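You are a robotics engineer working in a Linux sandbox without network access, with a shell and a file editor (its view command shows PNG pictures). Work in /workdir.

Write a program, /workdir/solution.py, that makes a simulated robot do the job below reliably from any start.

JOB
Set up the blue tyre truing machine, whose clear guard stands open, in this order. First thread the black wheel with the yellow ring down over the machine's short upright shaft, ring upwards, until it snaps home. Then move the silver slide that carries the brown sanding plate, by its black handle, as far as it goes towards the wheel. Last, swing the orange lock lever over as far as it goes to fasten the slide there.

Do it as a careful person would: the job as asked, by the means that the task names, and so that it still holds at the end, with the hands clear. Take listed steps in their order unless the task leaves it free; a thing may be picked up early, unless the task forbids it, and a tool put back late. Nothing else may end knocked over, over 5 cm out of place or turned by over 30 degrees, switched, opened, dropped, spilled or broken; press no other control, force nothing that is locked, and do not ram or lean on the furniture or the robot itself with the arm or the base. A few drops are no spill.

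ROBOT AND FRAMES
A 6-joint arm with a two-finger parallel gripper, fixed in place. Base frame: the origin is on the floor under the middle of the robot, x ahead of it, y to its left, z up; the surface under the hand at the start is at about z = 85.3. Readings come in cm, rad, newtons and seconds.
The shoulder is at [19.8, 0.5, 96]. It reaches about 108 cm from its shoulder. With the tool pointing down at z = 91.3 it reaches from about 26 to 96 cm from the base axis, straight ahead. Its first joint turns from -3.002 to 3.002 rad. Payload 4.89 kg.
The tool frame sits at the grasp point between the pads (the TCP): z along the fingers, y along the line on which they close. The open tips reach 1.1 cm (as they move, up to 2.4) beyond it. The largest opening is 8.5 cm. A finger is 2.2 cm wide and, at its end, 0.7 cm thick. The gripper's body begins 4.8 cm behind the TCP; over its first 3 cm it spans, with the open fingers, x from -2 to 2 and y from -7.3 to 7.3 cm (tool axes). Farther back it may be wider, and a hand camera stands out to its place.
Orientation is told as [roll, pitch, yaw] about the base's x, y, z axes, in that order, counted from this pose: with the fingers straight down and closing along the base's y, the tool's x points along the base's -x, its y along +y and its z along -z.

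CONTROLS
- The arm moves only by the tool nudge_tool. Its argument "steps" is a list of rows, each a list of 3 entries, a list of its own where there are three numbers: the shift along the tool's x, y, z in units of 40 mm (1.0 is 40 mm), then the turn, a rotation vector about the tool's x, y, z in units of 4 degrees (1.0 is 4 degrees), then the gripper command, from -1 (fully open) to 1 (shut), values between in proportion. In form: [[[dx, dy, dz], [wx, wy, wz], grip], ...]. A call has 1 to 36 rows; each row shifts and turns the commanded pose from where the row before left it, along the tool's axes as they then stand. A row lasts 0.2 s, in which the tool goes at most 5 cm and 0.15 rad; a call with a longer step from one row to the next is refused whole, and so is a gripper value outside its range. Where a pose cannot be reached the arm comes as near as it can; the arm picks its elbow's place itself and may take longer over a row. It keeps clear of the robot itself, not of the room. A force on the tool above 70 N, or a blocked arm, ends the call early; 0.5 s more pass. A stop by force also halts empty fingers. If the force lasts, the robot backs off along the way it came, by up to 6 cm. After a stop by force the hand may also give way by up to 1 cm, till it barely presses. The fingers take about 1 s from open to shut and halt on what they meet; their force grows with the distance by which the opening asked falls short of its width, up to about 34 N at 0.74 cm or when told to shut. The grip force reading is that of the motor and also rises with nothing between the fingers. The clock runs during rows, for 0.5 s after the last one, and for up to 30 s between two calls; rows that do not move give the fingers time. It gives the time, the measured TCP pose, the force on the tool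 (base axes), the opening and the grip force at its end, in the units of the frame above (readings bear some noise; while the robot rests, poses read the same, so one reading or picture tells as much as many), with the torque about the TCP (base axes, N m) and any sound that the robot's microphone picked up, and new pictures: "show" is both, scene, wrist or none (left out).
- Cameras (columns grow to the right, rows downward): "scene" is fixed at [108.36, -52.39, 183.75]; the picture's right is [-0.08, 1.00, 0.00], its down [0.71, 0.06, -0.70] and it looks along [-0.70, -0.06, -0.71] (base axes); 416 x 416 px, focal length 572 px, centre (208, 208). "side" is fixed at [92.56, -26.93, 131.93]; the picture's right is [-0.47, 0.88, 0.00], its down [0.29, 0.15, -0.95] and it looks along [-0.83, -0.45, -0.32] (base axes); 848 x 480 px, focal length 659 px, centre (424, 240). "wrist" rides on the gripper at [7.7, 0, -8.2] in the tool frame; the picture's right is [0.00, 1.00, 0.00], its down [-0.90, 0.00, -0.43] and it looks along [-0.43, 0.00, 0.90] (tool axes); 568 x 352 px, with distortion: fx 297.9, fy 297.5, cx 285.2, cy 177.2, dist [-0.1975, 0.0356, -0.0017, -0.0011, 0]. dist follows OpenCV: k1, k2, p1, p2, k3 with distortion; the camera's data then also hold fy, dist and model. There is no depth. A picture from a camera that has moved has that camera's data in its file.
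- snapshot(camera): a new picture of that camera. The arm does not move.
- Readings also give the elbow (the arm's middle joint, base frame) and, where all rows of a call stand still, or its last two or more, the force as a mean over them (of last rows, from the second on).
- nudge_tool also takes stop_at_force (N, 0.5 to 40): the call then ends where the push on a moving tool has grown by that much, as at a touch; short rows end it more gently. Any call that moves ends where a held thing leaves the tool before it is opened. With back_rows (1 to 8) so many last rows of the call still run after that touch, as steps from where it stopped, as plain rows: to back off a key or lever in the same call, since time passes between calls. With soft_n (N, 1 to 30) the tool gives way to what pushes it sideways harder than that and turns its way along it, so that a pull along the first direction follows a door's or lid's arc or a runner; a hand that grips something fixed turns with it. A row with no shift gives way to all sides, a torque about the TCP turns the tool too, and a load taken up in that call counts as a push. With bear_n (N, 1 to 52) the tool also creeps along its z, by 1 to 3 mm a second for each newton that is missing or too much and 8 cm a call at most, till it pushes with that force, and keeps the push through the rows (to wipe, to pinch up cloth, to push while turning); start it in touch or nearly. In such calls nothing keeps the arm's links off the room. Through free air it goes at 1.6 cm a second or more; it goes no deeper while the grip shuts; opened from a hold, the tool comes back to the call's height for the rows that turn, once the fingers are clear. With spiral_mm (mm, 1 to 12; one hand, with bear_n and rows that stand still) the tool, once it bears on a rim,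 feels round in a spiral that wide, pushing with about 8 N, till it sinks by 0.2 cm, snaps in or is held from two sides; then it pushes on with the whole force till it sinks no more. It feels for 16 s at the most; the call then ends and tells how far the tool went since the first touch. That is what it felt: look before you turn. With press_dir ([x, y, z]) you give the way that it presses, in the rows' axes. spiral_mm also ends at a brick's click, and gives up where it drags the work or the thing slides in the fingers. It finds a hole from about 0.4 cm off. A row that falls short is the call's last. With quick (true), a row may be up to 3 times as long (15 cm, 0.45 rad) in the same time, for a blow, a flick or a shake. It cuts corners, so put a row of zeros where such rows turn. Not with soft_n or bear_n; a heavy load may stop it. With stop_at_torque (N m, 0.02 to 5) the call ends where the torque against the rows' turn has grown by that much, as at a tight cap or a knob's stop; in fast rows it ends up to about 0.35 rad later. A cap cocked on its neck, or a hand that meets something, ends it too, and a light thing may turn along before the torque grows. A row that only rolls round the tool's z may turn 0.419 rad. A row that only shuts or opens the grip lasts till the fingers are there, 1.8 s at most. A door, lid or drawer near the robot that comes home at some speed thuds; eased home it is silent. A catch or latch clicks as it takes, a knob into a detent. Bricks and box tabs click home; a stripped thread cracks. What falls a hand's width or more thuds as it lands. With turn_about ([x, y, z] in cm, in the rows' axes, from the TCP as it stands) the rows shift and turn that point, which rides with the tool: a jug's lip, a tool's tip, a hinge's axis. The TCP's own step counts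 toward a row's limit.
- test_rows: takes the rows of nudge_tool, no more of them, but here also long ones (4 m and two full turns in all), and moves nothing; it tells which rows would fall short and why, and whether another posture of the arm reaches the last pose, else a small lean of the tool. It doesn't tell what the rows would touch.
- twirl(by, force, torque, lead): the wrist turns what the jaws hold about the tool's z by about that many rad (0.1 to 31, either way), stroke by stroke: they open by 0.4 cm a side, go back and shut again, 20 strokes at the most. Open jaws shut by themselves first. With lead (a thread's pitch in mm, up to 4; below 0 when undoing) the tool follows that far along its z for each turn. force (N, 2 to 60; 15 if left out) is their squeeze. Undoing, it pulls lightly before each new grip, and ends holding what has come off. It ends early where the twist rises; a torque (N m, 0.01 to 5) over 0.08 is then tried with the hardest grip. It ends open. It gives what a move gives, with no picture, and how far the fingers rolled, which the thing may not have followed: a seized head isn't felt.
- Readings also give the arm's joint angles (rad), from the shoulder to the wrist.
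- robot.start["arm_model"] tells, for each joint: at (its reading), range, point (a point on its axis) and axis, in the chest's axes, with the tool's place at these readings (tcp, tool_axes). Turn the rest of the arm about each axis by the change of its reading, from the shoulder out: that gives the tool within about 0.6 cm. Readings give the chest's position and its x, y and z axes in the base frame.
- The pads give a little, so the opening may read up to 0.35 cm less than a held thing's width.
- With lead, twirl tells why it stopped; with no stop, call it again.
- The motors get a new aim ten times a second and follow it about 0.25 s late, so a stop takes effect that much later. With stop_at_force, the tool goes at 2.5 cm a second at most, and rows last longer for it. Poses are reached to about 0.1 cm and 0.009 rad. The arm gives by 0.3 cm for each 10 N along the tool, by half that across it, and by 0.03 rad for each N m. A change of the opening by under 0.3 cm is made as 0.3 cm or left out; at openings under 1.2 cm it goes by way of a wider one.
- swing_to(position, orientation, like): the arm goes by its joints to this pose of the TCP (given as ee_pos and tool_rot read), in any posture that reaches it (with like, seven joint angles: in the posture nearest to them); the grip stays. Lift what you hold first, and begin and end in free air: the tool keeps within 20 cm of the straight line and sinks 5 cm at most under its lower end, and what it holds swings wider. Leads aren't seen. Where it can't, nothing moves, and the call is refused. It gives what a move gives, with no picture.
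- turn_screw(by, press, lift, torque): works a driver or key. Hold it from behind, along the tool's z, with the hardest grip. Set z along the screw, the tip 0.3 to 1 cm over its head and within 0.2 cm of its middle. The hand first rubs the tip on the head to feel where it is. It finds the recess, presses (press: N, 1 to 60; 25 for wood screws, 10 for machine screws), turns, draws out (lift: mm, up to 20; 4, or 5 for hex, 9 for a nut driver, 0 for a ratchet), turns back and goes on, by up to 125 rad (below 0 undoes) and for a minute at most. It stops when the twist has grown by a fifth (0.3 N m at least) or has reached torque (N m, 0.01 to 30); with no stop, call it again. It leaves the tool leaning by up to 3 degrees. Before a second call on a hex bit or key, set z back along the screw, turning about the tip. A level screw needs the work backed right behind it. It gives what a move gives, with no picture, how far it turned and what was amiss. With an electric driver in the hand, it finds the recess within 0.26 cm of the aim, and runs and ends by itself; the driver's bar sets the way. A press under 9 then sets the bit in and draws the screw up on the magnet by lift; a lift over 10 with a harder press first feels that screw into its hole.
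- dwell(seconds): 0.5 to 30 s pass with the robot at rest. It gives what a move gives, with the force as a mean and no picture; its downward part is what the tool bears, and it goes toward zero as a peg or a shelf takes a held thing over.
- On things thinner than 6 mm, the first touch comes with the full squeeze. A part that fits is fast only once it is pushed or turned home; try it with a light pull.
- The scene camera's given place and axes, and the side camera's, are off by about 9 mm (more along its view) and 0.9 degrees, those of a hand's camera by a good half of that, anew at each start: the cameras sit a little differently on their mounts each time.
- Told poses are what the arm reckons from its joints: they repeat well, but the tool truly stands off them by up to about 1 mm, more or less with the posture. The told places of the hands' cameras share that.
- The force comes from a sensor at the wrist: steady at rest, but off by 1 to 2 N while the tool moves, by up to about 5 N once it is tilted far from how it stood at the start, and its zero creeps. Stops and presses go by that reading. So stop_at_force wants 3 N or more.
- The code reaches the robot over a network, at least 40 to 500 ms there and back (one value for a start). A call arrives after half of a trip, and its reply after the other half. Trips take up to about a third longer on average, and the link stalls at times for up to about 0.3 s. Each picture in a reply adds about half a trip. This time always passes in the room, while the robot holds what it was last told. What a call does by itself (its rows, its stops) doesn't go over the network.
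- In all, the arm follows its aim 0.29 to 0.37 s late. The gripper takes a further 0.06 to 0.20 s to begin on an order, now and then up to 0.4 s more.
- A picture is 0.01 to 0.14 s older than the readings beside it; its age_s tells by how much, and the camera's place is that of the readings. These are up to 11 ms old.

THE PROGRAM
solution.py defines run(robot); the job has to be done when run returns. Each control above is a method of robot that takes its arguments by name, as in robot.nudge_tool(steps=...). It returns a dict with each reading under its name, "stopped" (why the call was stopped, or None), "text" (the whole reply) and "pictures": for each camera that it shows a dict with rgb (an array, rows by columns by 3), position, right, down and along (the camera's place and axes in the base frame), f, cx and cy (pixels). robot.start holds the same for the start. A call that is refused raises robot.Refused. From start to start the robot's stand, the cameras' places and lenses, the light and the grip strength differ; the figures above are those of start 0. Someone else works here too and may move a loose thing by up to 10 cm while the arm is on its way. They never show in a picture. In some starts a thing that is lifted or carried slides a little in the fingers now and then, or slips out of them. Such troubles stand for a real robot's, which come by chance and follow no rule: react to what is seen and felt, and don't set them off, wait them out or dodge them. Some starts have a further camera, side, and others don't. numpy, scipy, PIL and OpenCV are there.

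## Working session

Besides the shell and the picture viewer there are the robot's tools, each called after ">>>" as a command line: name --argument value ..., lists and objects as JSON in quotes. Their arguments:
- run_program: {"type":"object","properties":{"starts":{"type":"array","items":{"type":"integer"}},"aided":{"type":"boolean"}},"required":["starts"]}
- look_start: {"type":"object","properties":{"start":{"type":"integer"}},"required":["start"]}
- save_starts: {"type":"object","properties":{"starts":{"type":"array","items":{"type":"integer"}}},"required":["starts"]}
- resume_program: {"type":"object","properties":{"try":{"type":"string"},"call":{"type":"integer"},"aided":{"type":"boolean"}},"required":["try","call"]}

Start 0 reads:
time_s: 0.0
ee_pos: [21.54, -54.99, 115.28]
tool_rot: [0.0, 0.0, 0.0]
contact_force: [0.0, 0.0, 0.0]
torque: [0.0, 0.0, 0.0]
gripper_width: 8.51
gripper_force: 0.2
joint angles: [-1.532, 0.15, 0.0, 1.384, 1.534, 1.571, -1.532]
elbow: [6.92, -6.29, 138.01]
chest position: [0.0, -0.0, 95.99]
chest axes: [[1.0, 0.0, 0.0], [0.0, 1.0, 0.0], [0.0, 0.0, 1.0]]
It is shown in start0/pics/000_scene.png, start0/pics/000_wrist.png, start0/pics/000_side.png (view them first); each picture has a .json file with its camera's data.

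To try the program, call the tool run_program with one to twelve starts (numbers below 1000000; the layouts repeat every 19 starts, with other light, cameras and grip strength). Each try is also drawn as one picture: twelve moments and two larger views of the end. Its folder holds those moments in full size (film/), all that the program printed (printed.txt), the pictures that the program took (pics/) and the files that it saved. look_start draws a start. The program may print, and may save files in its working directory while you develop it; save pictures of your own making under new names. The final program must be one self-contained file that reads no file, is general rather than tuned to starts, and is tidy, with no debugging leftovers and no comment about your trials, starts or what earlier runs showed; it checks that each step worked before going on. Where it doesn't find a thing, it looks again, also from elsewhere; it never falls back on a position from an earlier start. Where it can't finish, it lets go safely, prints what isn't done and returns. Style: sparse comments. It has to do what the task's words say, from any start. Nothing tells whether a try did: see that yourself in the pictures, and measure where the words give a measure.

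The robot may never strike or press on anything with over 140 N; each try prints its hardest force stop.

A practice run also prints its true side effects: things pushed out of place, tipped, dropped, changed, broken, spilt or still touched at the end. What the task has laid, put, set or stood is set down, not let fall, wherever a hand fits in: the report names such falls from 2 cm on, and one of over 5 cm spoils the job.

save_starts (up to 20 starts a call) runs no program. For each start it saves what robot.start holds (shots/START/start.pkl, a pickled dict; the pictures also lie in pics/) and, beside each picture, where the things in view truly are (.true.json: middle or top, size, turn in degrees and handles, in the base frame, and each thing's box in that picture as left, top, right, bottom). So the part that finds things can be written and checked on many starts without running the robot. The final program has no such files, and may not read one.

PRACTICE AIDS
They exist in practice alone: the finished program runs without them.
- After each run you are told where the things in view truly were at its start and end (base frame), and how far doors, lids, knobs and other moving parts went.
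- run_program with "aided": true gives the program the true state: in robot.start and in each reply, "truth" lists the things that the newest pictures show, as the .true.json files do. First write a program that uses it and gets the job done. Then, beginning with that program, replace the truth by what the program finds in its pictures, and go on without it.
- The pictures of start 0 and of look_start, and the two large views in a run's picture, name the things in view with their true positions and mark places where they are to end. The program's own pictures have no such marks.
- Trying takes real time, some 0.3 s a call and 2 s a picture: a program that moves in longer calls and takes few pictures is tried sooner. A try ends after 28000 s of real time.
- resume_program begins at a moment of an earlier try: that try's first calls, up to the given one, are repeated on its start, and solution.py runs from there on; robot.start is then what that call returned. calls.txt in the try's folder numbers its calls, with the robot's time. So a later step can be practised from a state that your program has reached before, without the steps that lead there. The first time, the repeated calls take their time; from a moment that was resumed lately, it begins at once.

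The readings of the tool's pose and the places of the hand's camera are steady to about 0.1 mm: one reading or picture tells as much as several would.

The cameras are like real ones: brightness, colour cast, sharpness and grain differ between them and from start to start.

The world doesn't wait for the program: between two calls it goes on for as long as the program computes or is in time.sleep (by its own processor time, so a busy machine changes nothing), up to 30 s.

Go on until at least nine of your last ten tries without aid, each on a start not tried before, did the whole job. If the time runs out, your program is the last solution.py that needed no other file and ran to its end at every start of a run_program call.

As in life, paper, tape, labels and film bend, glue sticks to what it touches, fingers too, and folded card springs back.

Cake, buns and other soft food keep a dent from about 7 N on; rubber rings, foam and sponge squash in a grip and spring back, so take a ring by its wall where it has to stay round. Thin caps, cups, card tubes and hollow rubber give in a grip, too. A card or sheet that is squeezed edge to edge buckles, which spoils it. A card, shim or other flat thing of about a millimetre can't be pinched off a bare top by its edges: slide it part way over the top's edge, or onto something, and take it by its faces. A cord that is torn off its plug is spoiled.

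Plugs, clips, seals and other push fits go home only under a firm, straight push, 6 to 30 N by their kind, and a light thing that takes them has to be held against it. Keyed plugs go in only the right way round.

```bash
cd /workdir; ls -laR . | head -50; cat start0/pics/*.json; nproc; python3 -V; pip list 2>/dev/null
```

```text
.:
total 16
drwxr-xr-x  4 agent agent 4096 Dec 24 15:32 .
drwxr-xr-x 22 root  root  4096 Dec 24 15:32 ..
drwxr-xr-x  2 agent agent 4096 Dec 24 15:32 pics
drwxr-xr-x  3 agent agent 4096 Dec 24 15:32 start0

./pics:
total 8
drwxr-xr-x 2 agent agent 4096 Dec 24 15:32 .
drwxr-xr-x 4 agent agent 4096 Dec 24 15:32 ..

./start0:
total 12
drwxr-xr-x 3 agent agent 4096 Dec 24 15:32 .
drwxr-xr-x 4 agent agent 4096 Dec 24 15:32 ..
drwxr-xr-x 2 agent agent 4096 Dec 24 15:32 pics

./start0/pics:
total 1256
drwxr-xr-x 2 agent agent   4096 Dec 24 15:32 .
drwxr-xr-x 3 agent agent   4096 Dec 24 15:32 ..
-rw-r--r-- 1 agent agent    198 Jan  1  1970 000_scene.json
-rw-r--r-- 1 agent agent 296617 Jan  1  1970 000_scene.png
-rw-r--r-- 1 agent agent    194 Jan  1  1970 000_side.json
-rw-r--r-- 1 agent agent 582923 Jan  1  1970 000_side.png
-rw-r--r-- 1 agent agent    276 Jan  1  1970 000_wrist.json
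-rw-r--r-- 1 agent agent 378849 Jan  1  1970 000_wrist.png
{"position": [108.36, -52.39, 183.75], "right": [-0.0806, 0.9967, 0.0], "down": [0.7072, 0.0572, -0.7047], "along": [-0.7024, -0.0568, -0.7095], "f": 571.5, "cx": 208.0, "cy": 208.0, "age_s": 0.111}{"position": [92.56, -26.93, 131.93], "right": [-0.475, 0.88, 0.0], "down": [0.2856, 0.1541, -0.9459], "along": [-0.8323, -0.4493, -0.3245], "f": 659.4, "cx": 424.0, "cy": 240.0, "age_s": 0.123}{"position": [13.82, -54.98, 123.35], "right": [0.0008, 1.0, -0.0016], "down": [0.9024, -0.0001, 0.4307], "along": [0.4307, -0.0018, -0.9024], "f": 297.9, "cx": 285.2, "cy": 177.2, "fy": 297.5, "dist": [-0.1975, 0.0356, -0.0017, -0.0011, 0], "model": "radial", "age_s": 0.119}2
Python 3.13.15
```

View /workdir/start0/pics/000_scene.png

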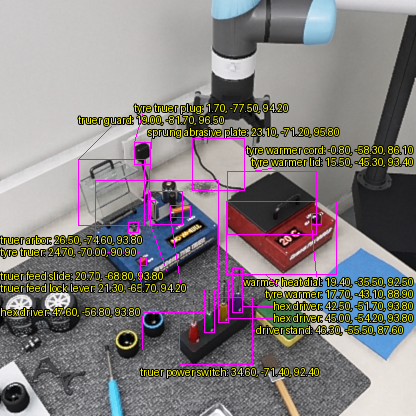

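View /workdir/start0/pics/000_wrist.png

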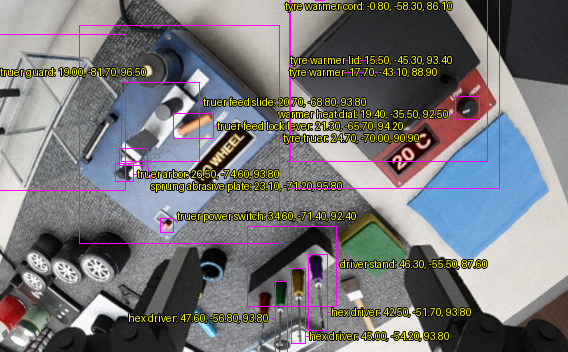

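View /workdir/start0/pics/000_side.png

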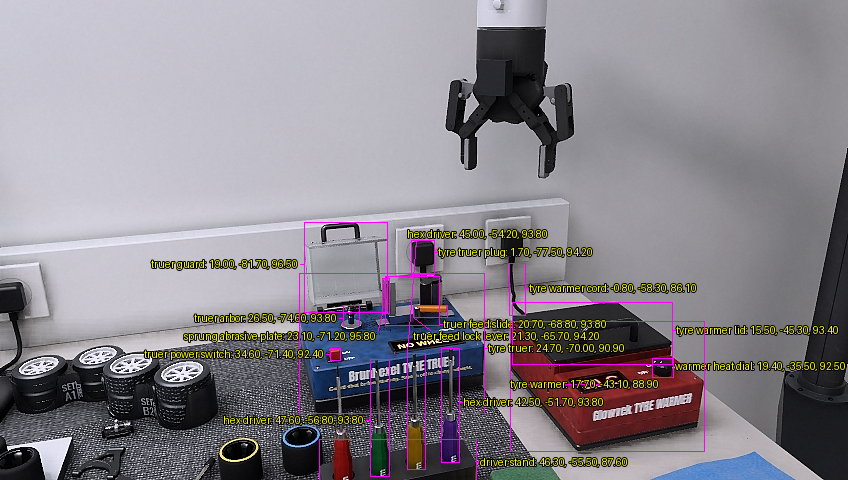

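>>> save_starts --starts '[0,1,2,3,4,5,6,7,8,9,10,11,12,13,14,15,16,17,18]'

```text
shots/0: start.pkl, pics/000_scene.true.json, pics/000_wrist.true.json, pics/000_side.true.json
shots/1: start.pkl, pics/000_scene.true.json, pics/000_wrist.true.json, pics/000_side.true.json
shots/2: start.pkl, pics/000_scene.true.json, pics/000_wrist.true.json, pics/000_side.true.json
shots/3: start.pkl, pics/000_scene.true.json, pics/000_wrist.true.json, pics/000_side.true.json
shots/4: start.pkl, pics/000_scene.true.json, pics/000_wrist.true.json, pics/000_side.true.json
shots/5: start.pkl, pics/000_scene.true.json, pics/000_wrist.true.json, pics/000_side.true.json
shots/6: start.pkl, pics/000_scene.true.json, pics/000_wrist.true.json, pics/000_side.true.json
shots/7: start.pkl, pics/000_scene.true.json, pics/000_wrist.true.json, pics/000_side.true.json
shots/8: start.pkl, pics/000_scene.true.json, pics/000_wrist.true.json, pics/000_side.true.json
shots/9: start.pkl, pics/000_scene.true.json, pics/000_wrist.true.json, pics/000_side.true.json
shots/10: start.pkl, pics/000_scene.true.json, pics/000_wrist.true.json, pics/000_side.true.json
shots/11: start.pkl, pics/000_scene.true.json, pics/000_wrist.true.json, pics/000_side.true.json
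shots/12: start.pkl, pics/000_scene.true.json, pics/000_wrist.true.json, pics/000_side.true.json
shots/13: start.pkl, pics/000_scene.true.json, pics/000_wrist.true.json, pics/000_side.true.json
shots/14: start.pkl, pics/000_scene.true.json, pics/000_wrist.true.json, pics/000_side.true.json
shots/15: start.pkl, pics/000_scene.true.json, pics/000_wrist.true.json, pics/000_side.true.json
shots/16: start.pkl, pics/000_scene.true.json, pics/000_wrist.true.json, pics/000_side.true.json
shots/17: start.pkl, pics/000_scene.true.json, pics/000_wrist.true.json, pics/000_side.true.json
shots/18: start.pkl, pics/000_scene.true.json, pics/000_wrist.true.json, pics/000_side.true.json
```

```bash
cd /workdir; ls shots/0 shots/0/pics; cat shots/0/pics/000_scene.true.json; python3 -c "
import pickle
d=pickle.load(open('shots/0/start.pkl','rb'))
for k,v in d.items():
    if k=='pictures':
        for n,p in v.items(): print(n,{a:(b.shape if a=='rgb' else b) for a,b in p.items()})
    else: print(k,v)
"; python3 -c "import cv2,scipy,numpy;print(cv2.__version__,scipy.__version__,numpy.__version__)"; python3 -c "import matplotlib"; python3 -c "import torch"; which gcc
```

```text
shots/0:
pics
start.pkl

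shots/0/pics:
000_scene.json
000_scene.png
000_scene.true.json
000_side.json
000_side.png
000_side.true.json
000_wrist.json
000_wrist.png
000_wrist.true.json
{"time_s": 0.0, "things": [{"name": "truer arbor", "centre": [26.5, -74.6, 93.8], "moves": "turns", "axis": [0.0, 0.0, 1.0], "pivot": [26.5, -74.6, 93.9], "now": 0.0, "shut_open": [0.0, 360.0], "box": [128, 222, 138, 232]}, {"name": "truer feed slide", "centre": [20.7, -68.8, 93.8], "handles": [[19.1, -67.2, 95.7]], "moves": "slides", "axis": [0.71, -0.71, 0.0], "now": 0.0, "shut_open": [0.0, 2.6], "box": [150, 191, 182, 224]}, {"name": "truer feed lock lever", "centre": [21.3, -65.7, 94.2], "handles": [[20.7, -64.4, 94.3]], "moves": "turns", "axis": [0.0, 0.0, -1.0], "pivot": [21.9, -66.9, 93.2], "now": 0.0, "shut_open": [0.0, 70.0], "box": [170, 205, 190, 217]}, {"name": "tyre warmer lid", "centre": [15.5, -45.3, 93.4], "handles": [[18.7, -42.1, 96.2]], "moves": "turns", "axis": [0.71, -0.71, 0.0], "pivot": [10.7, -50.1, 93.0], "now": -0.0, "shut_open": [0.0, 105.0], "box": [227, 171, 316, 234]}, {"name": "sprung abrasive plate", "centre": [23.1, -71.2, 95.8], "moves": "slides", "axis": [-0.71, 0.71, 0.0], "now": -0.0, "shut_open": [0.0, 0.3], "box": [148, 200, 155, 219]}, {"name": "warmer heat dial", "centre": [19.4, -35.5, 92.5], "handles": [[19.4, -35.5, 92.6]], "moves": "turns", "axis": [0.0, 0.0, -1.0], "pivot": [19.4, -35.5, 91.8], "now": 0.0, "shut_open": [0.0, 140.0], "box": [311, 213, 321, 224]}, {"name": "tyre warmer", "centre": [17.7, -43.1, 88.9], "size": [16.0, 19.0, 7.8], "yaw": 135.0, "tilt": 0, "foot_top_z": [85.0, 92.8], "box": [226, 201, 336, 274]}, {"name": "tyre truer", "centre": [24.7, -70.0, 90.9], "size": [22.0, 16.0, 11.2], "yaw": 135.0, "tilt": 0, "foot_top_z": [85.3, 96.5], "box": [95, 180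, 218, 293]}, {"name": "truer power switch", "centre": [34.6, -71.4, 92.4], "handles": [[34.6, -71.4, 92.6]], "moves": "slides", "axis": [-0.71, -0.71, 0.0], "now": 0.0, "shut_open": [0.0, 1.0], "box": [140, 257, 146, 265]}, {"name": "truer guard", "centre": [19.0, -81.7, 96.5], "handles": [[16.9, -82.8, 102.3]], "moves": "turns", "axis": [0.71, -0.71, 0.0], "pivot": [19.8, -75.0, 92.5], "now": 105.0, "shut_open": [0.0, 105.0], "box": [78, 159, 144, 225]}, {"name": "hex driver", "centre": [42.5, -51.7, 93.8], "size": [1.8, 1.8, 16.2], "yaw": 135.0, "tilt": 0, "foot_top_z": [85.7, 101.9], "box": [232, 268, 242, 312]}, {"name": "hex driver", "centre": [45.0, -54.2, 93.8], "size": [1.8, 1.8, 16.2], "yaw": 135.0, "tilt": 0, "foot_top_z": [85.7, 101.9], "box": [218, 279, 228, 322]}, {"name": "tyre truer plug", "centre": [1.7, -77.5, 94.2], "size": [3.6, 4.0, 4.3], "yaw": 135.0, "tilt": 90, "foot_top_z": [92.2, 96.2], "box": [134, 142, 150, 164]}, {"name": "hex driver", "centre": [47.6, -56.8, 93.8], "size": [1.8, 1.8, 16.2], "yaw": 135.0, "tilt": 0, "foot_top_z": [85.7, 101.9], "box": [204, 289, 214, 332]}, {"name": "tyre warmer cord", "centre": [-0.8, -58.3, 86.1], "corners": [[-8.8, -65.4, 88.3], [-8.8, -65.5, 89.8], [8.0, -47.2, 86.4], [8.0, -47.2, 86.4]], "top_z": 91.2, "box": [192, 138, 244, 190]}, {"name": "driver stand", "centre": [46.3, -55.5, 87.6], "size": [15.0, 4.6, 4.6], "yaw": 135.0, "tilt": 0, "foot_top_z": [85.3, 89.9], "box": [179, 297, 252, 364]}]}stopped None
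text time_s: 0.0
ee_pos: [21.54, -54.99, 115.28]
tool_rot: [0.0, 0.0, 0.0]
contact_force: [0.0, 0.0, 0.0]
torque: [0.0, 0.0, 0.0]
gripper_width: 8.51
gripper_force: 0.2
joint angles: [-1.532, 0.15, 0.0, 1.384, 1.534, 1.571, -1.532]
elbow: [6.92, -6.29, 138.01]
chest position: [0.0, -0.0, 95.99]
chest axes: [[1.0, 0.0, 0.0], [0.0, 1.0, 0.0], [0.0, 0.0, 1.0]]
time_s 0.0
ee_pos [21.54, -54.99, 115.28]
tool_rot [0.0, 0.0, 0.0]
contact_force [0.0, 0.0, 0.0]
torque [0.0, 0.0, 0.0]
gripper_width 8.51
gripper_force 0.2
joint angles [-1.532, 0.15, 0.0, 1.384, 1.534, 1.571, -1.532]
elbow [6.92, -6.29, 138.01]
chest position [0.0, -0.0, 95.99]
chest axes [[1.0, 0.0, 0.0], [0.0, 1.0, 0.0], [0.0, 0.0, 1.0]]
scene {'position': array([108.36, -52.39, 183.75]), 'right': array([-0.0806,  0.9967,  0.    ]), 'down': array([ 0.7072,  0.0572, -0.7047]), 'along': array([-0.7024, -0.0568, -0.7095]), 'f': 571.5, 'cx': 208.0, 'cy': 208.0, 'age_s': 0.111, 'rgb': (416, 416, 3)}
wrist {'position': array([ 13.82, -54.98, 123.35]), 'right': array([ 8.0e-04,  1.0e+00, -1.6e-03]), 'down': array([ 9.024e-01, -1.000e-04,  4.307e-01]), 'along': array([ 0.4307, -0.0018, -0.9024]), 'f': 297.9, 'cx': 285.2, 'cy': 177.2, 'fy': 297.5, 'dist': array([-0.1975,  0.0356, -0.0017, -0.0011,  0.    ]), 'model': 'radial', 'age_s': 0.119, 'rgb': (352, 568, 3)}
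side {'position': array([ 92.56, -26.93, 131.93]), 'right': array([-0.475,  0.88 ,  0.   ]), 'down': array([ 0.2856,  0.1541, -0.9459]), 'along': array([-0.8323, -0.4493, -0.3245]), 'f': 659.4, 'cx': 424.0, 'cy': 240.0, 'age_s': 0.123, 'rgb': (480, 848, 3)}
arm_model {'at': [-1.5317, 0.15045, 0.0, 1.38317, 1.53432, 1.57097, -1.5317], 'range': [[-2.96706, 2.96706], [-1.65806, 1.95477], [0.0, 0.0], [0.03491, 2.86234], [-1.15192, 4.76475], [-2.96706, 2.96706], [-3.05433, 3.05433]], 'point': [[6.0, 0.0, 0.0], [19.79, 0.54, 0.0], [19.79, 0.54, 0.0], [6.95, -6.34, 42.02], [8.48, -45.48, 43.48], [21.17, -44.98, 43.48], [21.55, -54.98, 33.48]], 'axis': [[0.0, 0.0, 1.0], [0.9992, 0.039, 0.0], [0.0, 0.0, 0.0], [0.9992, 0.039, 0.0], [-0.9992, -0.039, 0.0], [-0.039, 0.9992, -0.0006], [-0.0001, -0.0006, -1.0]], 'slides': [False, False, False, False, False, False, False], 'tcp': [21.55, -54.99, 19.28], 'tool_axes': [[-1.0, 0.0001, 0.0001], [0.0001, 1.0, -0.0006], [-0.0001, -0.0006, -1.0]]}
4.12.0 1.16.1 2.3.5Traceback (most recent call last):
  File "<string>", line 1, in <module>
    import matplotlib
ModuleNotFoundError: No module named 'matplotlib'
Traceback (most recent call last):
  File "<string>", line 1, in <module>
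    import torch
ModuleNotFoundError: No module named 'torch'
which: no gcc in (/usr/local/sbin:/usr/local/bin:/usr/sbin:/usr/bin:/sbin:/bin)
```

```bash
cd /workdir; python3 -c "
import pickle,cv2,numpy as np
for cam,n in (('scene',5),('wrist',4),('side',3)):
    ims=[]
    for s in range(19):
        d=pickle.load(open(f'shots/{s}/start.pkl','rb'))
        if cam in d['pictures']:
            im=d['pictures'][cam]['rgb'][:,:,::-1].copy()
            cv2.putText(im,str(s),(5,25),0,0.9,(0,0,255),2)
            ims.append(im)
            if cam=='scene': print(s,d['ee_pos'],d['tool_rot'],[(k,p['rgb'].shape) for k,p in d['pictures'].items()])
    H=max(i.shape[0] for i in ims);W=max(i.shape[1] for i in ims)
    r=(len(ims)+n-1)//n
    M=np.zeros((H*r,W*n,3),np.uint8)
    for i,im in enumerate(ims): M[i//n*H:i//n*H+im.shape[0],i%n*W:i%n*W+im.shape[1]]=im
    cv2.imwrite(f'pics/m_{cam}.png',M)
"
```

```text
0 [21.54, -54.99, 115.28] [0.0, 0.0, 0.0] [('scene', (416, 416, 3)), ('wrist', (352, 568, 3)), ('side', (480, 848, 3))]
1 [25.39, -53.09, 112.97] [-0.002, 0.0, 0.0] [('scene', (416, 416, 3)), ('wrist', (352, 568, 3)), ('side', (480, 848, 3))]
2 [15.23, -44.93, 123.57] [-0.002, 0.0, 0.0] [('scene', (416, 416, 3)), ('wrist', (352, 568, 3)), ('side', (480, 848, 3))]
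3 [21.11, -39.84, 114.34] [-0.002, 0.003, 0.002] [('scene', (416, 416, 3)), ('wrist', (352, 568, 3)), ('side', (480, 848, 3))]
4 [23.54, -37.13, 116.47] [0.0, 0.0, 0.0] [('scene', (416, 416, 3)), ('wrist', (352, 568, 3)), ('side', (480, 848, 3))]
5 [-2.14, -55.98, 115.6] [0.0, 0.0, 0.0] [('scene', (416, 416, 3)), ('wrist', (352, 568, 3)), ('side', (480, 848, 3))]
6 [11.41, -44.95, 120.6] [0.0, -0.002, 0.0] [('scene', (416, 416, 3)), ('wrist', (352, 568, 3)), ('side', (480, 848, 3))]
7 [16.56, -48.29, 113.47] [-0.002, 0.002, 0.0] [('scene', (416, 416, 3)), ('wrist', (352, 568, 3)), ('side', (480, 848, 3))]
8 [24.7, -46.74, 116.5] [-0.002, -0.002, 0.0] [('scene', (416, 416, 3)), ('wrist', (352, 568, 3)), ('side', (480, 848, 3))]
9 [54.05, -26.17, 117.87] [-0.003, -0.002, 0.0] [('scene', (416, 416, 3)), ('wrist', (352, 568, 3)), ('side', (480, 848, 3))]
10 [32.24, -45.87, 118.28] [-0.002, 0.0, 0.0] [('scene', (416, 416, 3)), ('wrist', (352, 568, 3)), ('side', (480, 848, 3))]
11 [13.47, -52.27, 117.29] [-0.002, 0.0, 0.002] [('scene', (416, 416, 3)), ('wrist', (352, 568, 3)), ('side', (480, 848, 3))]
12 [10.02, -55.16, 113.21] [-0.001, 0.0, 0.0] [('scene', (416, 416, 3)), ('wrist', (352, 568, 3)), ('side', (480, 848, 3))]
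13 [3.15, -47.68, 116.12] [0.0, 0.002, 0.0] [('scene', (416, 416, 3)), ('wrist', (352, 568, 3)), ('side', (480, 848, 3))]
14 [48.55, -27.04, 122.71] [0.0, 0.0, 0.0] [('scene', (416, 416, 3)), ('wrist', (352, 568, 3)), ('side', (480, 848, 3))]
15 [49.21, -31.77, 116.23] [0.0, 0.002, 0.0] [('scene', (416, 416, 3)), ('wrist', (352, 568, 3)), ('side', (480, 848, 3))]
16 [23.91, -50.68, 118.01] [0.0, 0.0, 0.0] [('scene', (416, 416, 3)), ('wrist', (352, 568, 3)), ('side', (480, 848, 3))]
17 [-4.45, -38.55, 123.85] [-0.002, 0.0, 0.0] [('scene', (416, 416, 3)), ('wrist', (352, 568, 3)), ('side', (480, 848, 3))]
18 [49.99, -25.19, 114.44] [0.0, 0.0, 0.0] [('scene', (416, 416, 3)), ('wrist', (352, 568, 3)), ('side', (480, 848, 3))]
```

View /workdir/pics/m_scene.png

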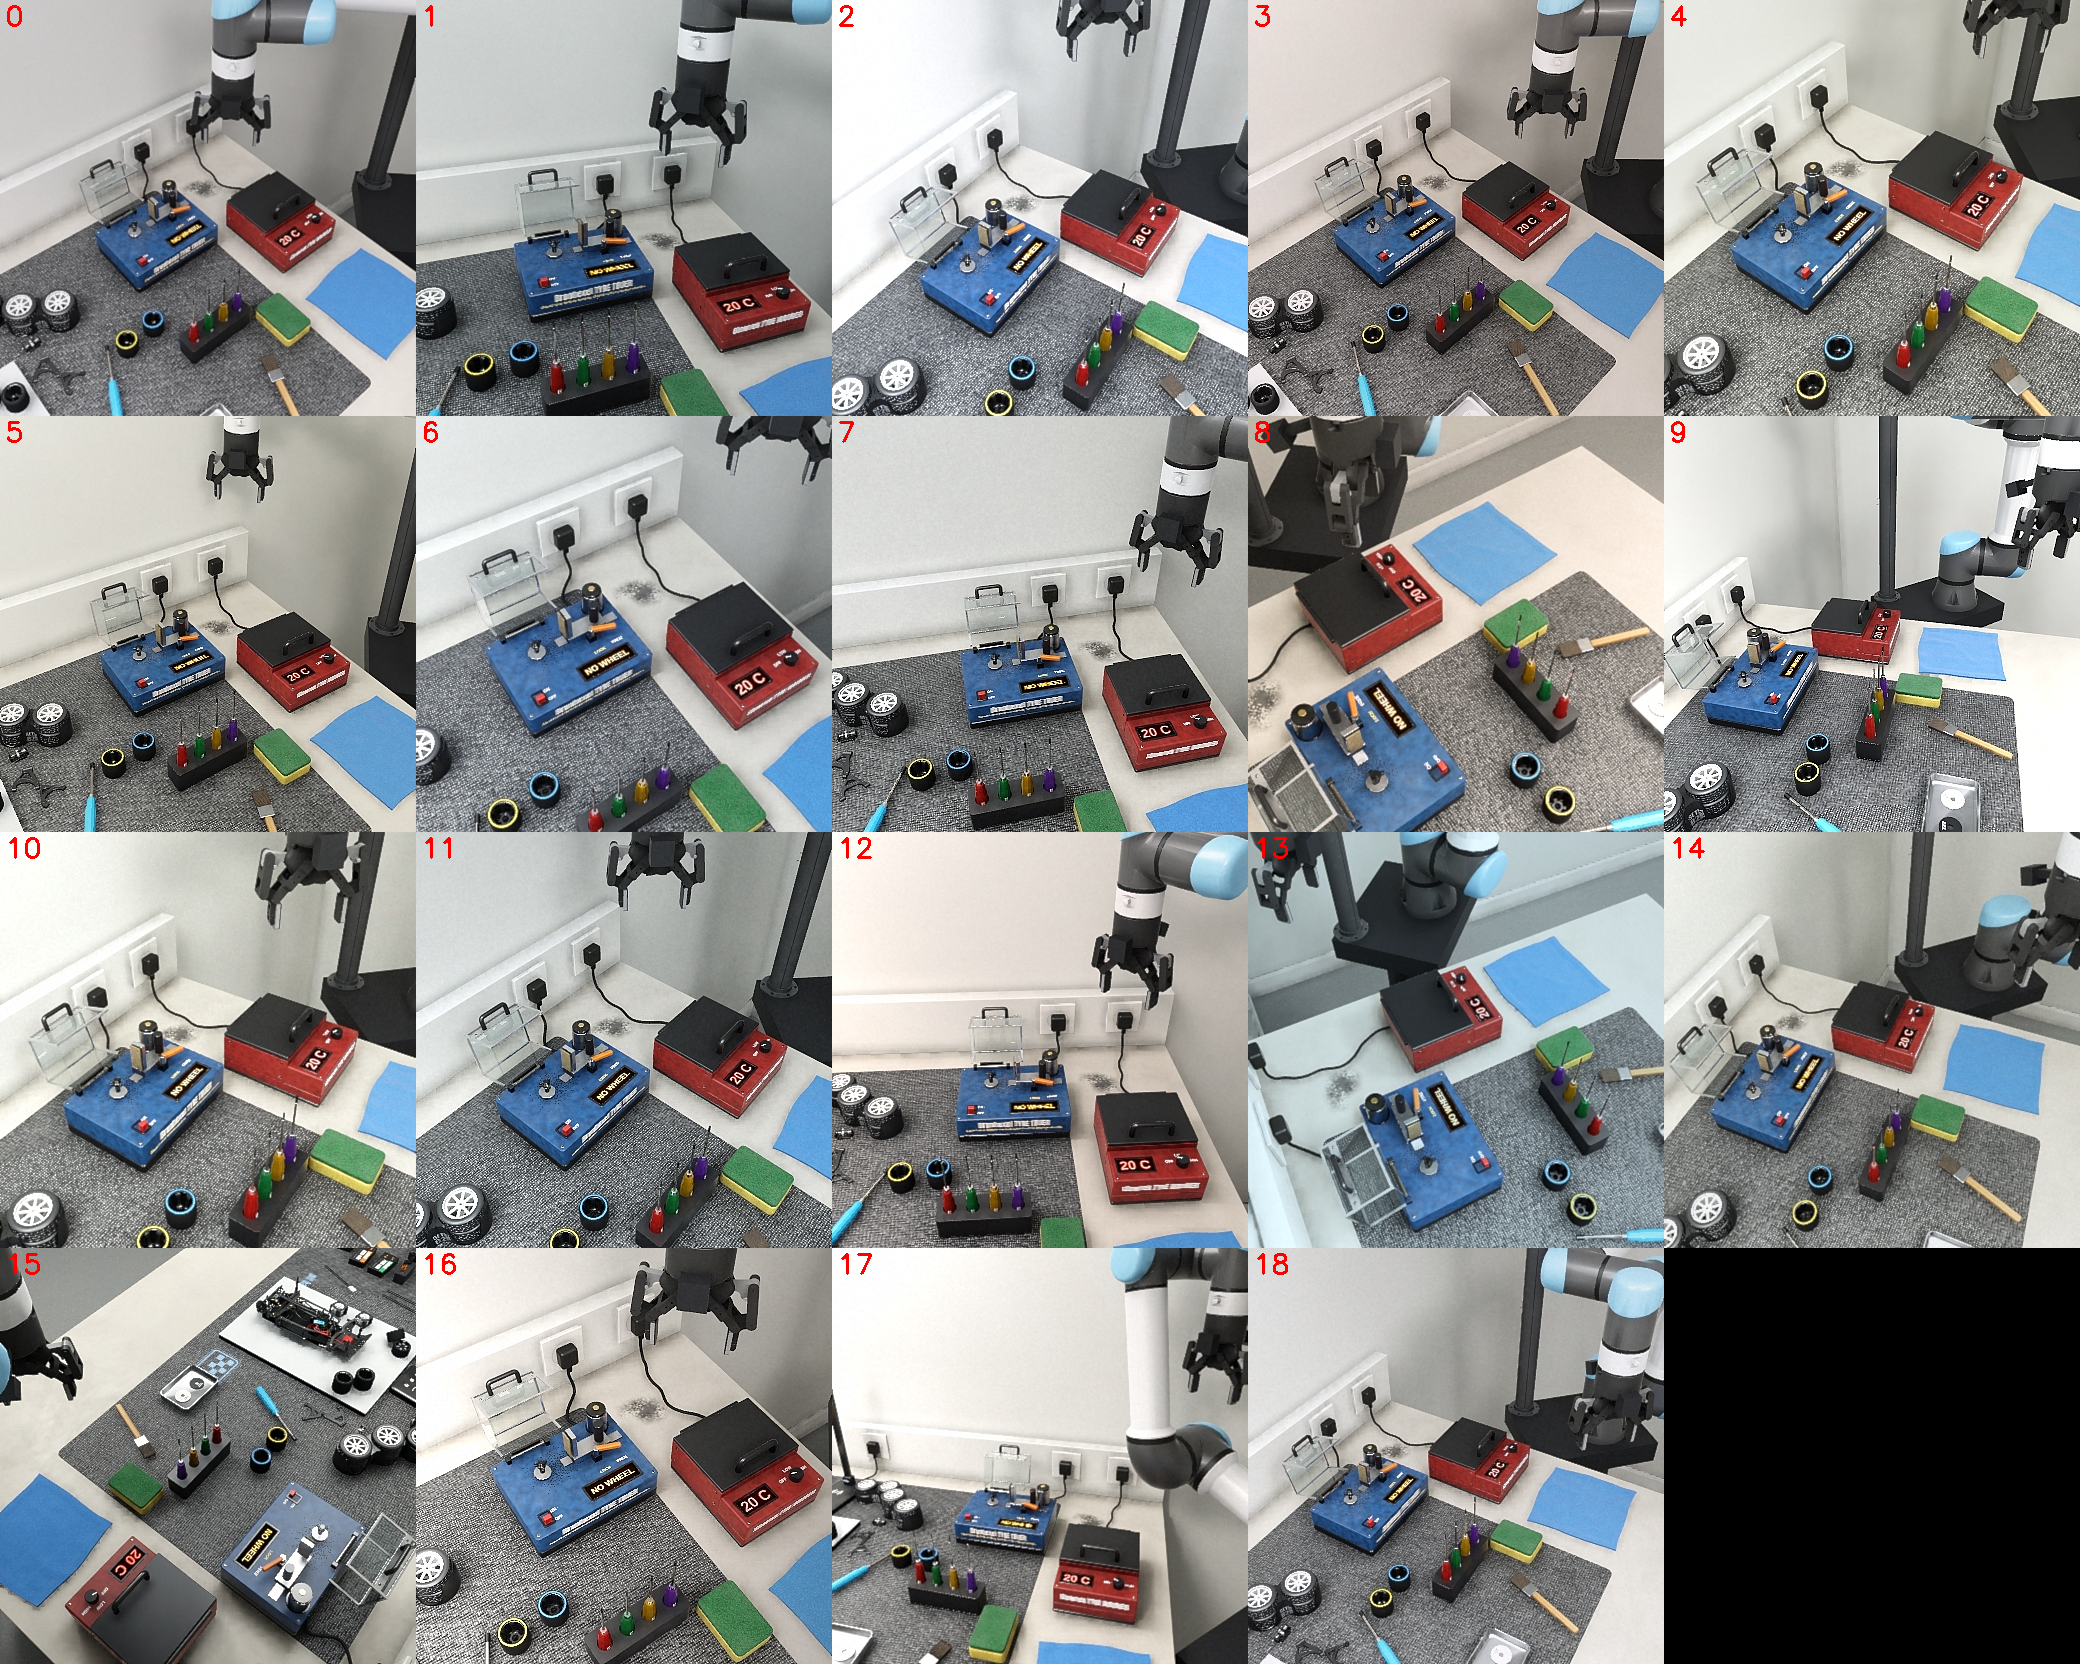

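View /workdir/pics/m_wrist.png

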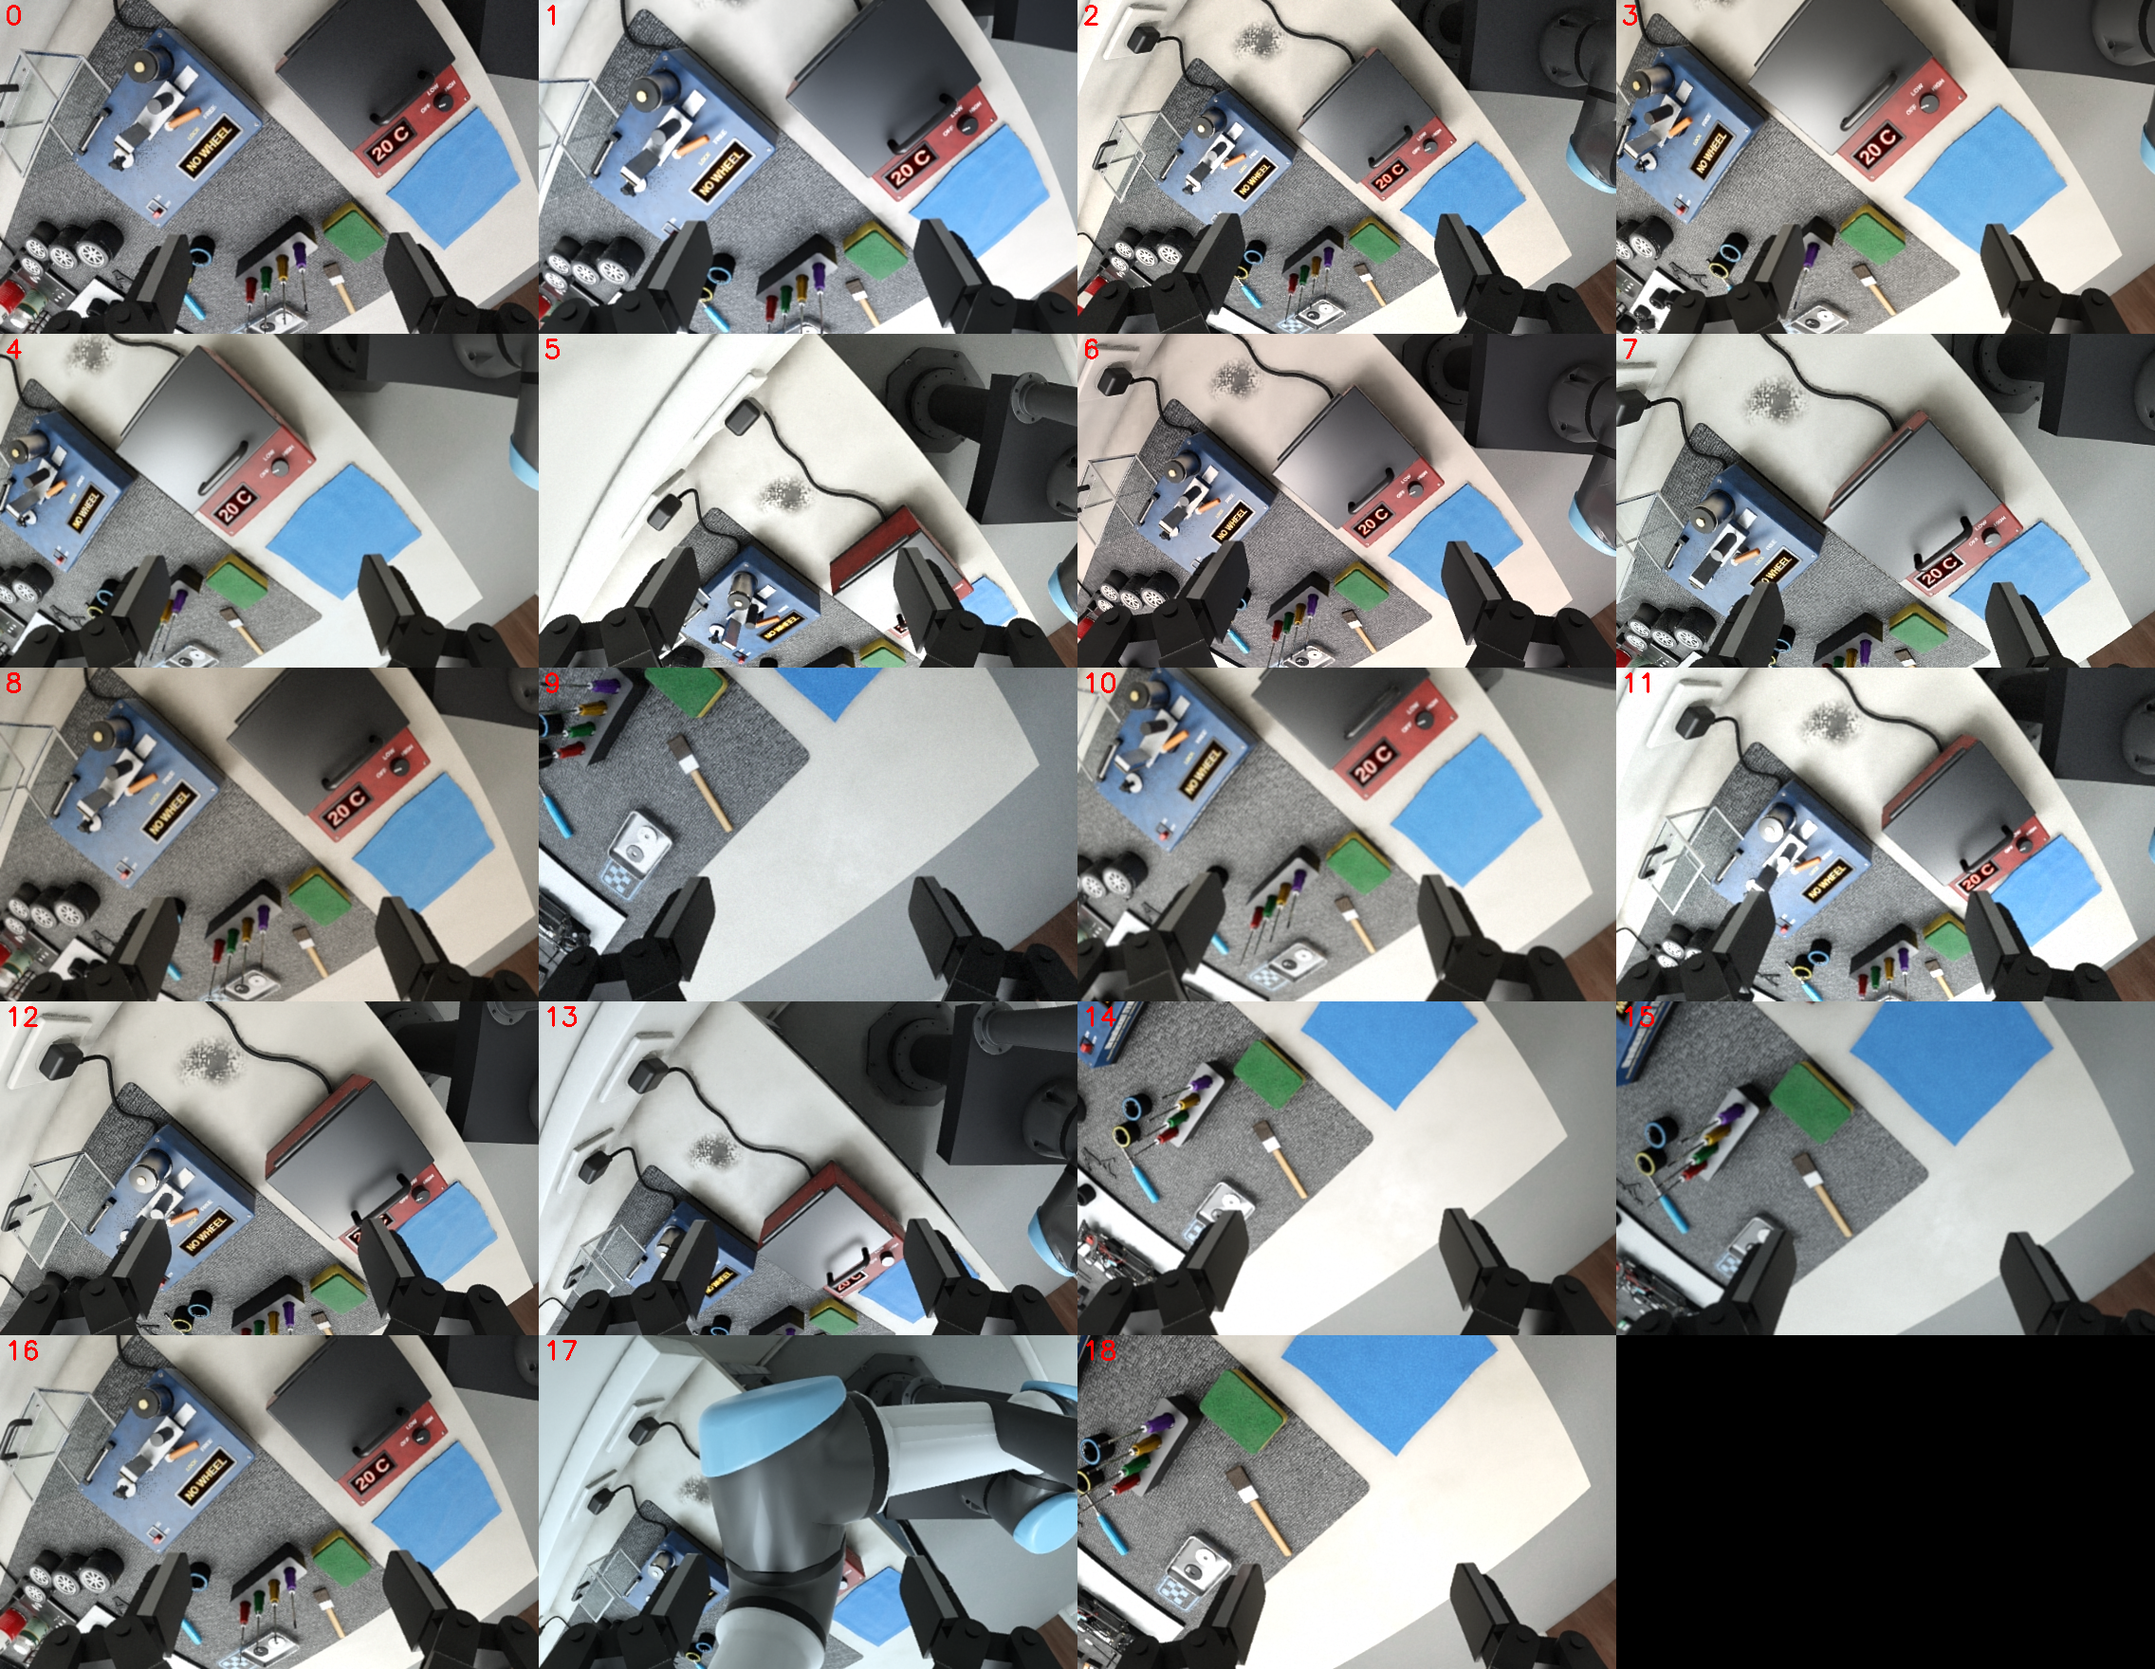

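```bash
cd /workdir; python3 -c "
import json,pickle
for s in range(19):
    T={}
    for c in ('scene','wrist','side'):
        for t in json.load(open(f'shots/{s}/pics/000_{c}.true.json'))['things']: T.setdefault(t['name'],t)
    print(s)
    for n,t in T.items():
        if ('truer' in n or 'wheel' in n or 'abras' in n) and 'plug' not in n and 'cord' not in n: print('   ',{k:v for k,v in t.items() if k not in('box','moves')}.values())
print(T.keys())
" | sed 's/dict_values//' | head -60
```

```text
0
    (['truer arbor', [26.5, -74.6, 93.8], [0.0, 0.0, 1.0], [26.5, -74.6, 93.9], 0.0, [0.0, 360.0]])
    (['truer feed slide', [20.7, -68.8, 93.8], [[19.1, -67.2, 95.7]], [0.71, -0.71, 0.0], 0.0, [0.0, 2.6]])
    (['truer feed lock lever', [21.3, -65.7, 94.2], [[20.7, -64.4, 94.3]], [0.0, 0.0, -1.0], [21.9, -66.9, 93.2], 0.0, [0.0, 70.0]])
    (['sprung abrasive plate', [23.1, -71.2, 95.8], [-0.71, 0.71, 0.0], -0.0, [0.0, 0.3]])
    (['tyre truer', [24.7, -70.0, 90.9], [22.0, 16.0, 11.2], 135.0, 0, [85.3, 96.5]])
    (['truer power switch', [34.6, -71.4, 92.4], [[34.6, -71.4, 92.6]], [-0.71, -0.71, 0.0], 0.0, [0.0, 1.0]])
    (['truer guard', [19.0, -81.7, 96.5], [[16.9, -82.8, 102.3]], [0.71, -0.71, 0.0], [19.8, -75.0, 92.5], 105.0, [0.0, 105.0]])
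1
    (['truer arbor', [33.6, -74.6, 93.8], [0.0, 0.0, 1.0], [33.6, -74.6, 93.9], 0.0, [0.0, 360.0]])
    (['truer feed slide', [27.7, -68.8, 93.8], [[26.2, -67.2, 95.7]], [0.71, -0.71, 0.0], 0.0, [0.0, 2.6]])
    (['truer feed lock lever', [28.4, -65.7, 94.2], [[27.8, -64.4, 94.3]], [0.0, 0.0, -1.0], [29.0, -66.9, 93.2], 0.0, [0.0, 70.0]])
    (['sprung abrasive plate', [30.2, -71.2, 95.8], [-0.71, 0.71, 0.0], -0.0, [0.0, 0.3]])
    (['tyre truer', [31.8, -70.0, 90.9], [22.0, 16.0, 11.2], 135.0, 0, [85.3, 96.5]])
    (['truer power switch', [41.7, -71.4, 92.4], [[41.7, -71.4, 92.6]], [-0.71, -0.71, 0.0], 0.0, [0.0, 1.0]])
    (['truer guard', [26.0, -81.7, 96.5], [[24.0, -82.8, 102.3]], [0.71, -0.71, 0.0], [26.9, -75.0, 92.5], 105.0, [0.0, 105.0]])
2
    (['truer arbor', [30.1, -71.1, 93.8], [0.0, 0.0, 1.0], [30.1, -71.1, 93.9], 0.0, [0.0, 360.0]])
    (['truer feed slide', [24.2, -65.2, 93.8], [[22.6, -63.6, 95.7]], [0.71, -0.71, 0.0], 0.0, [0.0, 2.6]])
    (['truer feed lock lever', [24.9, -62.2, 94.2], [[24.2, -60.9, 94.3]], [0.0, 0.0, -1.0], [25.4, -63.4, 93.2], 0.0, [0.0, 70.0]])
    (['sprung abrasive plate', [26.7, -67.7, 95.8], [-0.71, 0.71, 0.0], -0.0, [0.0, 0.3]])
    (['tyre truer', [28.3, -66.5, 90.9], [22.0, 16.0, 11.2], 135.0, 0, [85.3, 96.5]])
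    (['truer guard', [22.5, -78.2, 96.5], [[20.4, -79.3, 102.3]], [0.71, -0.71, 0.0], [23.3, -71.4, 92.5], 105.0, [0.0, 105.0]])
    (['truer power switch', [38.2, -67.9, 92.4], [[38.2, -67.9, 92.6]], [-0.71, -0.71, 0.0], 0.0, [0.0, 1.0]])
3
    (['truer arbor', [26.5, -74.6, 93.8], [0.0, 0.0, 1.0], [26.5, -74.6, 93.9], 0.0, [0.0, 360.0]])
    (['truer feed slide', [20.7, -68.8, 93.8], [[19.1, -67.2, 95.7]], [0.71, -0.71, 0.0], 0.0, [0.0, 2.6]])
    (['truer feed lock lever', [21.3, -65.7, 94.2], [[20.7, -64.4, 94.3]], [0.0, 0.0, -1.0], [21.9, -66.9, 93.2], 0.0, [0.0, 70.0]])
    (['sprung abrasive plate', [23.1, -71.2, 95.8], [-0.71, 0.71, 0.0], -0.0, [0.0, 0.3]])
    (['tyre truer', [24.7, -70.0, 90.9], [22.0, 16.0, 11.2], 135.0, 0, [85.3, 96.5]])
    (['truer power switch', [34.6, -71.4, 92.4], [[34.6, -71.4, 92.6]], [-0.71, -0.71, 0.0], 0.0, [0.0, 1.0]])
4
    (['truer arbor', [33.6, -74.6, 93.8], [0.0, 0.0, 1.0], [33.6, -74.6, 93.9], 0.0, [0.0, 360.0]])
    (['truer feed slide', [27.7, -68.8, 93.8], [[26.2, -67.2, 95.7]], [0.71, -0.71, 0.0], 0.0, [0.0, 2.6]])
    (['truer feed lock lever', [28.4, -65.7, 94.2], [[27.8, -64.4, 94.3]], [0.0, 0.0, -1.0], [29.0, -66.9, 93.2], 0.0, [0.0, 70.0]])
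    (['sprung abrasive plate', [30.2, -71.2, 95.8], [-0.71, 0.71, 0.0], -0.0, [0.0, 0.3]])
    (['tyre truer', [31.8, -70.0, 90.9], [22.0, 16.0, 11.2], 135.0, 0, [85.3, 96.5]])
5
    (['truer arbor', [30.1, -71.1, 93.8], [0.0, 0.0, 1.0], [30.1, -71.1, 93.9], 0.0, [0.0, 360.0]])
    (['truer feed slide', [24.2, -65.2, 93.8], [[22.6, -63.6, 95.7]], [0.71, -0.71, 0.0], 0.0, [0.0, 2.6]])
    (['truer feed lock lever', [24.9, -62.2, 94.2], [[24.2, -60.9, 94.3]], [0.0, 0.0, -1.0], [25.4, -63.4, 93.2], 0.0, [0.0, 70.0]])
    (['sprung abrasive plate', [26.7, -67.7, 95.8], [-0.71, 0.71, 0.0], -0.0, [0.0, 0.3]])
    (['truer guard', [22.5, -78.2, 96.5], [[20.4, -79.3, 102.3]], [0.71, -0.71, 0.0], [23.3, -71.4, 92.5], 105.0, [0.0, 105.0]])
    (['tyre truer', [28.3, -66.5, 90.9], [22.0, 16.0, 11.2], 135.0, 0, [85.3, 96.5]])
6
    (['truer arbor', [26.5, -74.6, 93.8], [0.0, 0.0, 1.0], [26.5, -74.6, 93.9], 0.0, [0.0, 360.0]])
    (['truer feed slide', [20.7, -68.8, 93.8], [[19.1, -67.2, 95.7]], [0.71, -0.71, 0.0], 0.0, [0.0, 2.6]])
    (['truer feed lock lever', [21.3, -65.7, 94.2], [[20.7, -64.4, 94.3]], [0.0, 0.0, -1.0], [21.9, -66.9, 93.2], 0.0, [0.0, 70.0]])
    (['sprung abrasive plate', [23.1, -71.2, 95.8], [-0.71, 0.71, 0.0], -0.0, [0.0, 0.3]])
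    (['tyre truer', [24.7, -70.0, 90.9], [22.0, 16.0, 11.2], 135.0, 0, [85.3, 96.5]])
    (['truer guard', [19.0, -81.7, 96.5], [[16.9, -82.8, 102.3]], [0.71, -0.71, 0.0], [19.8, -75.0, 92.5], 105.0, [0.0, 105.0]])
7
    (['truer arbor', [33.6, -74.6, 93.8], [0.0, 0.0, 1.0], [33.6, -74.6, 93.9], 0.0, [0.0, 360.0]])
    (['truer feed slide', [27.7, -68.8, 93.8], [[26.2, -67.2, 95.7]], [0.71, -0.71, 0.0], 0.0, [0.0, 2.6]])
    (['truer feed lock lever', [28.4, -65.7, 94.2], [[27.8, -64.4, 94.3]], [0.0, 0.0, -1.0], [29.0, -66.9, 93.2], 0.0, [0.0, 70.0]])
    (['sprung abrasive plate', [30.2, -71.2, 95.8], [-0.71, 0.71, 0.0], -0.0, [0.0, 0.3]])
    (['tyre truer', [31.8, -70.0, 90.9], [22.0, 16.0, 11.2], 135.0, 0, [85.3, 96.5]])
    (['truer guard', [26.0, -81.7, 96.5], [[24.0, -82.8, 102.3]], [0.71, -0.71, 0.0], [26.9, -75.0, 92.5], 105.0, [0.0, 105.0]])
    (['truer power switch', [41.7, -71.4, 92.4], [[41.7, -71.4, 92.6]], [-0.71, -0.71, 0.0], 0.0, [0.0, 1.0]])
8
```

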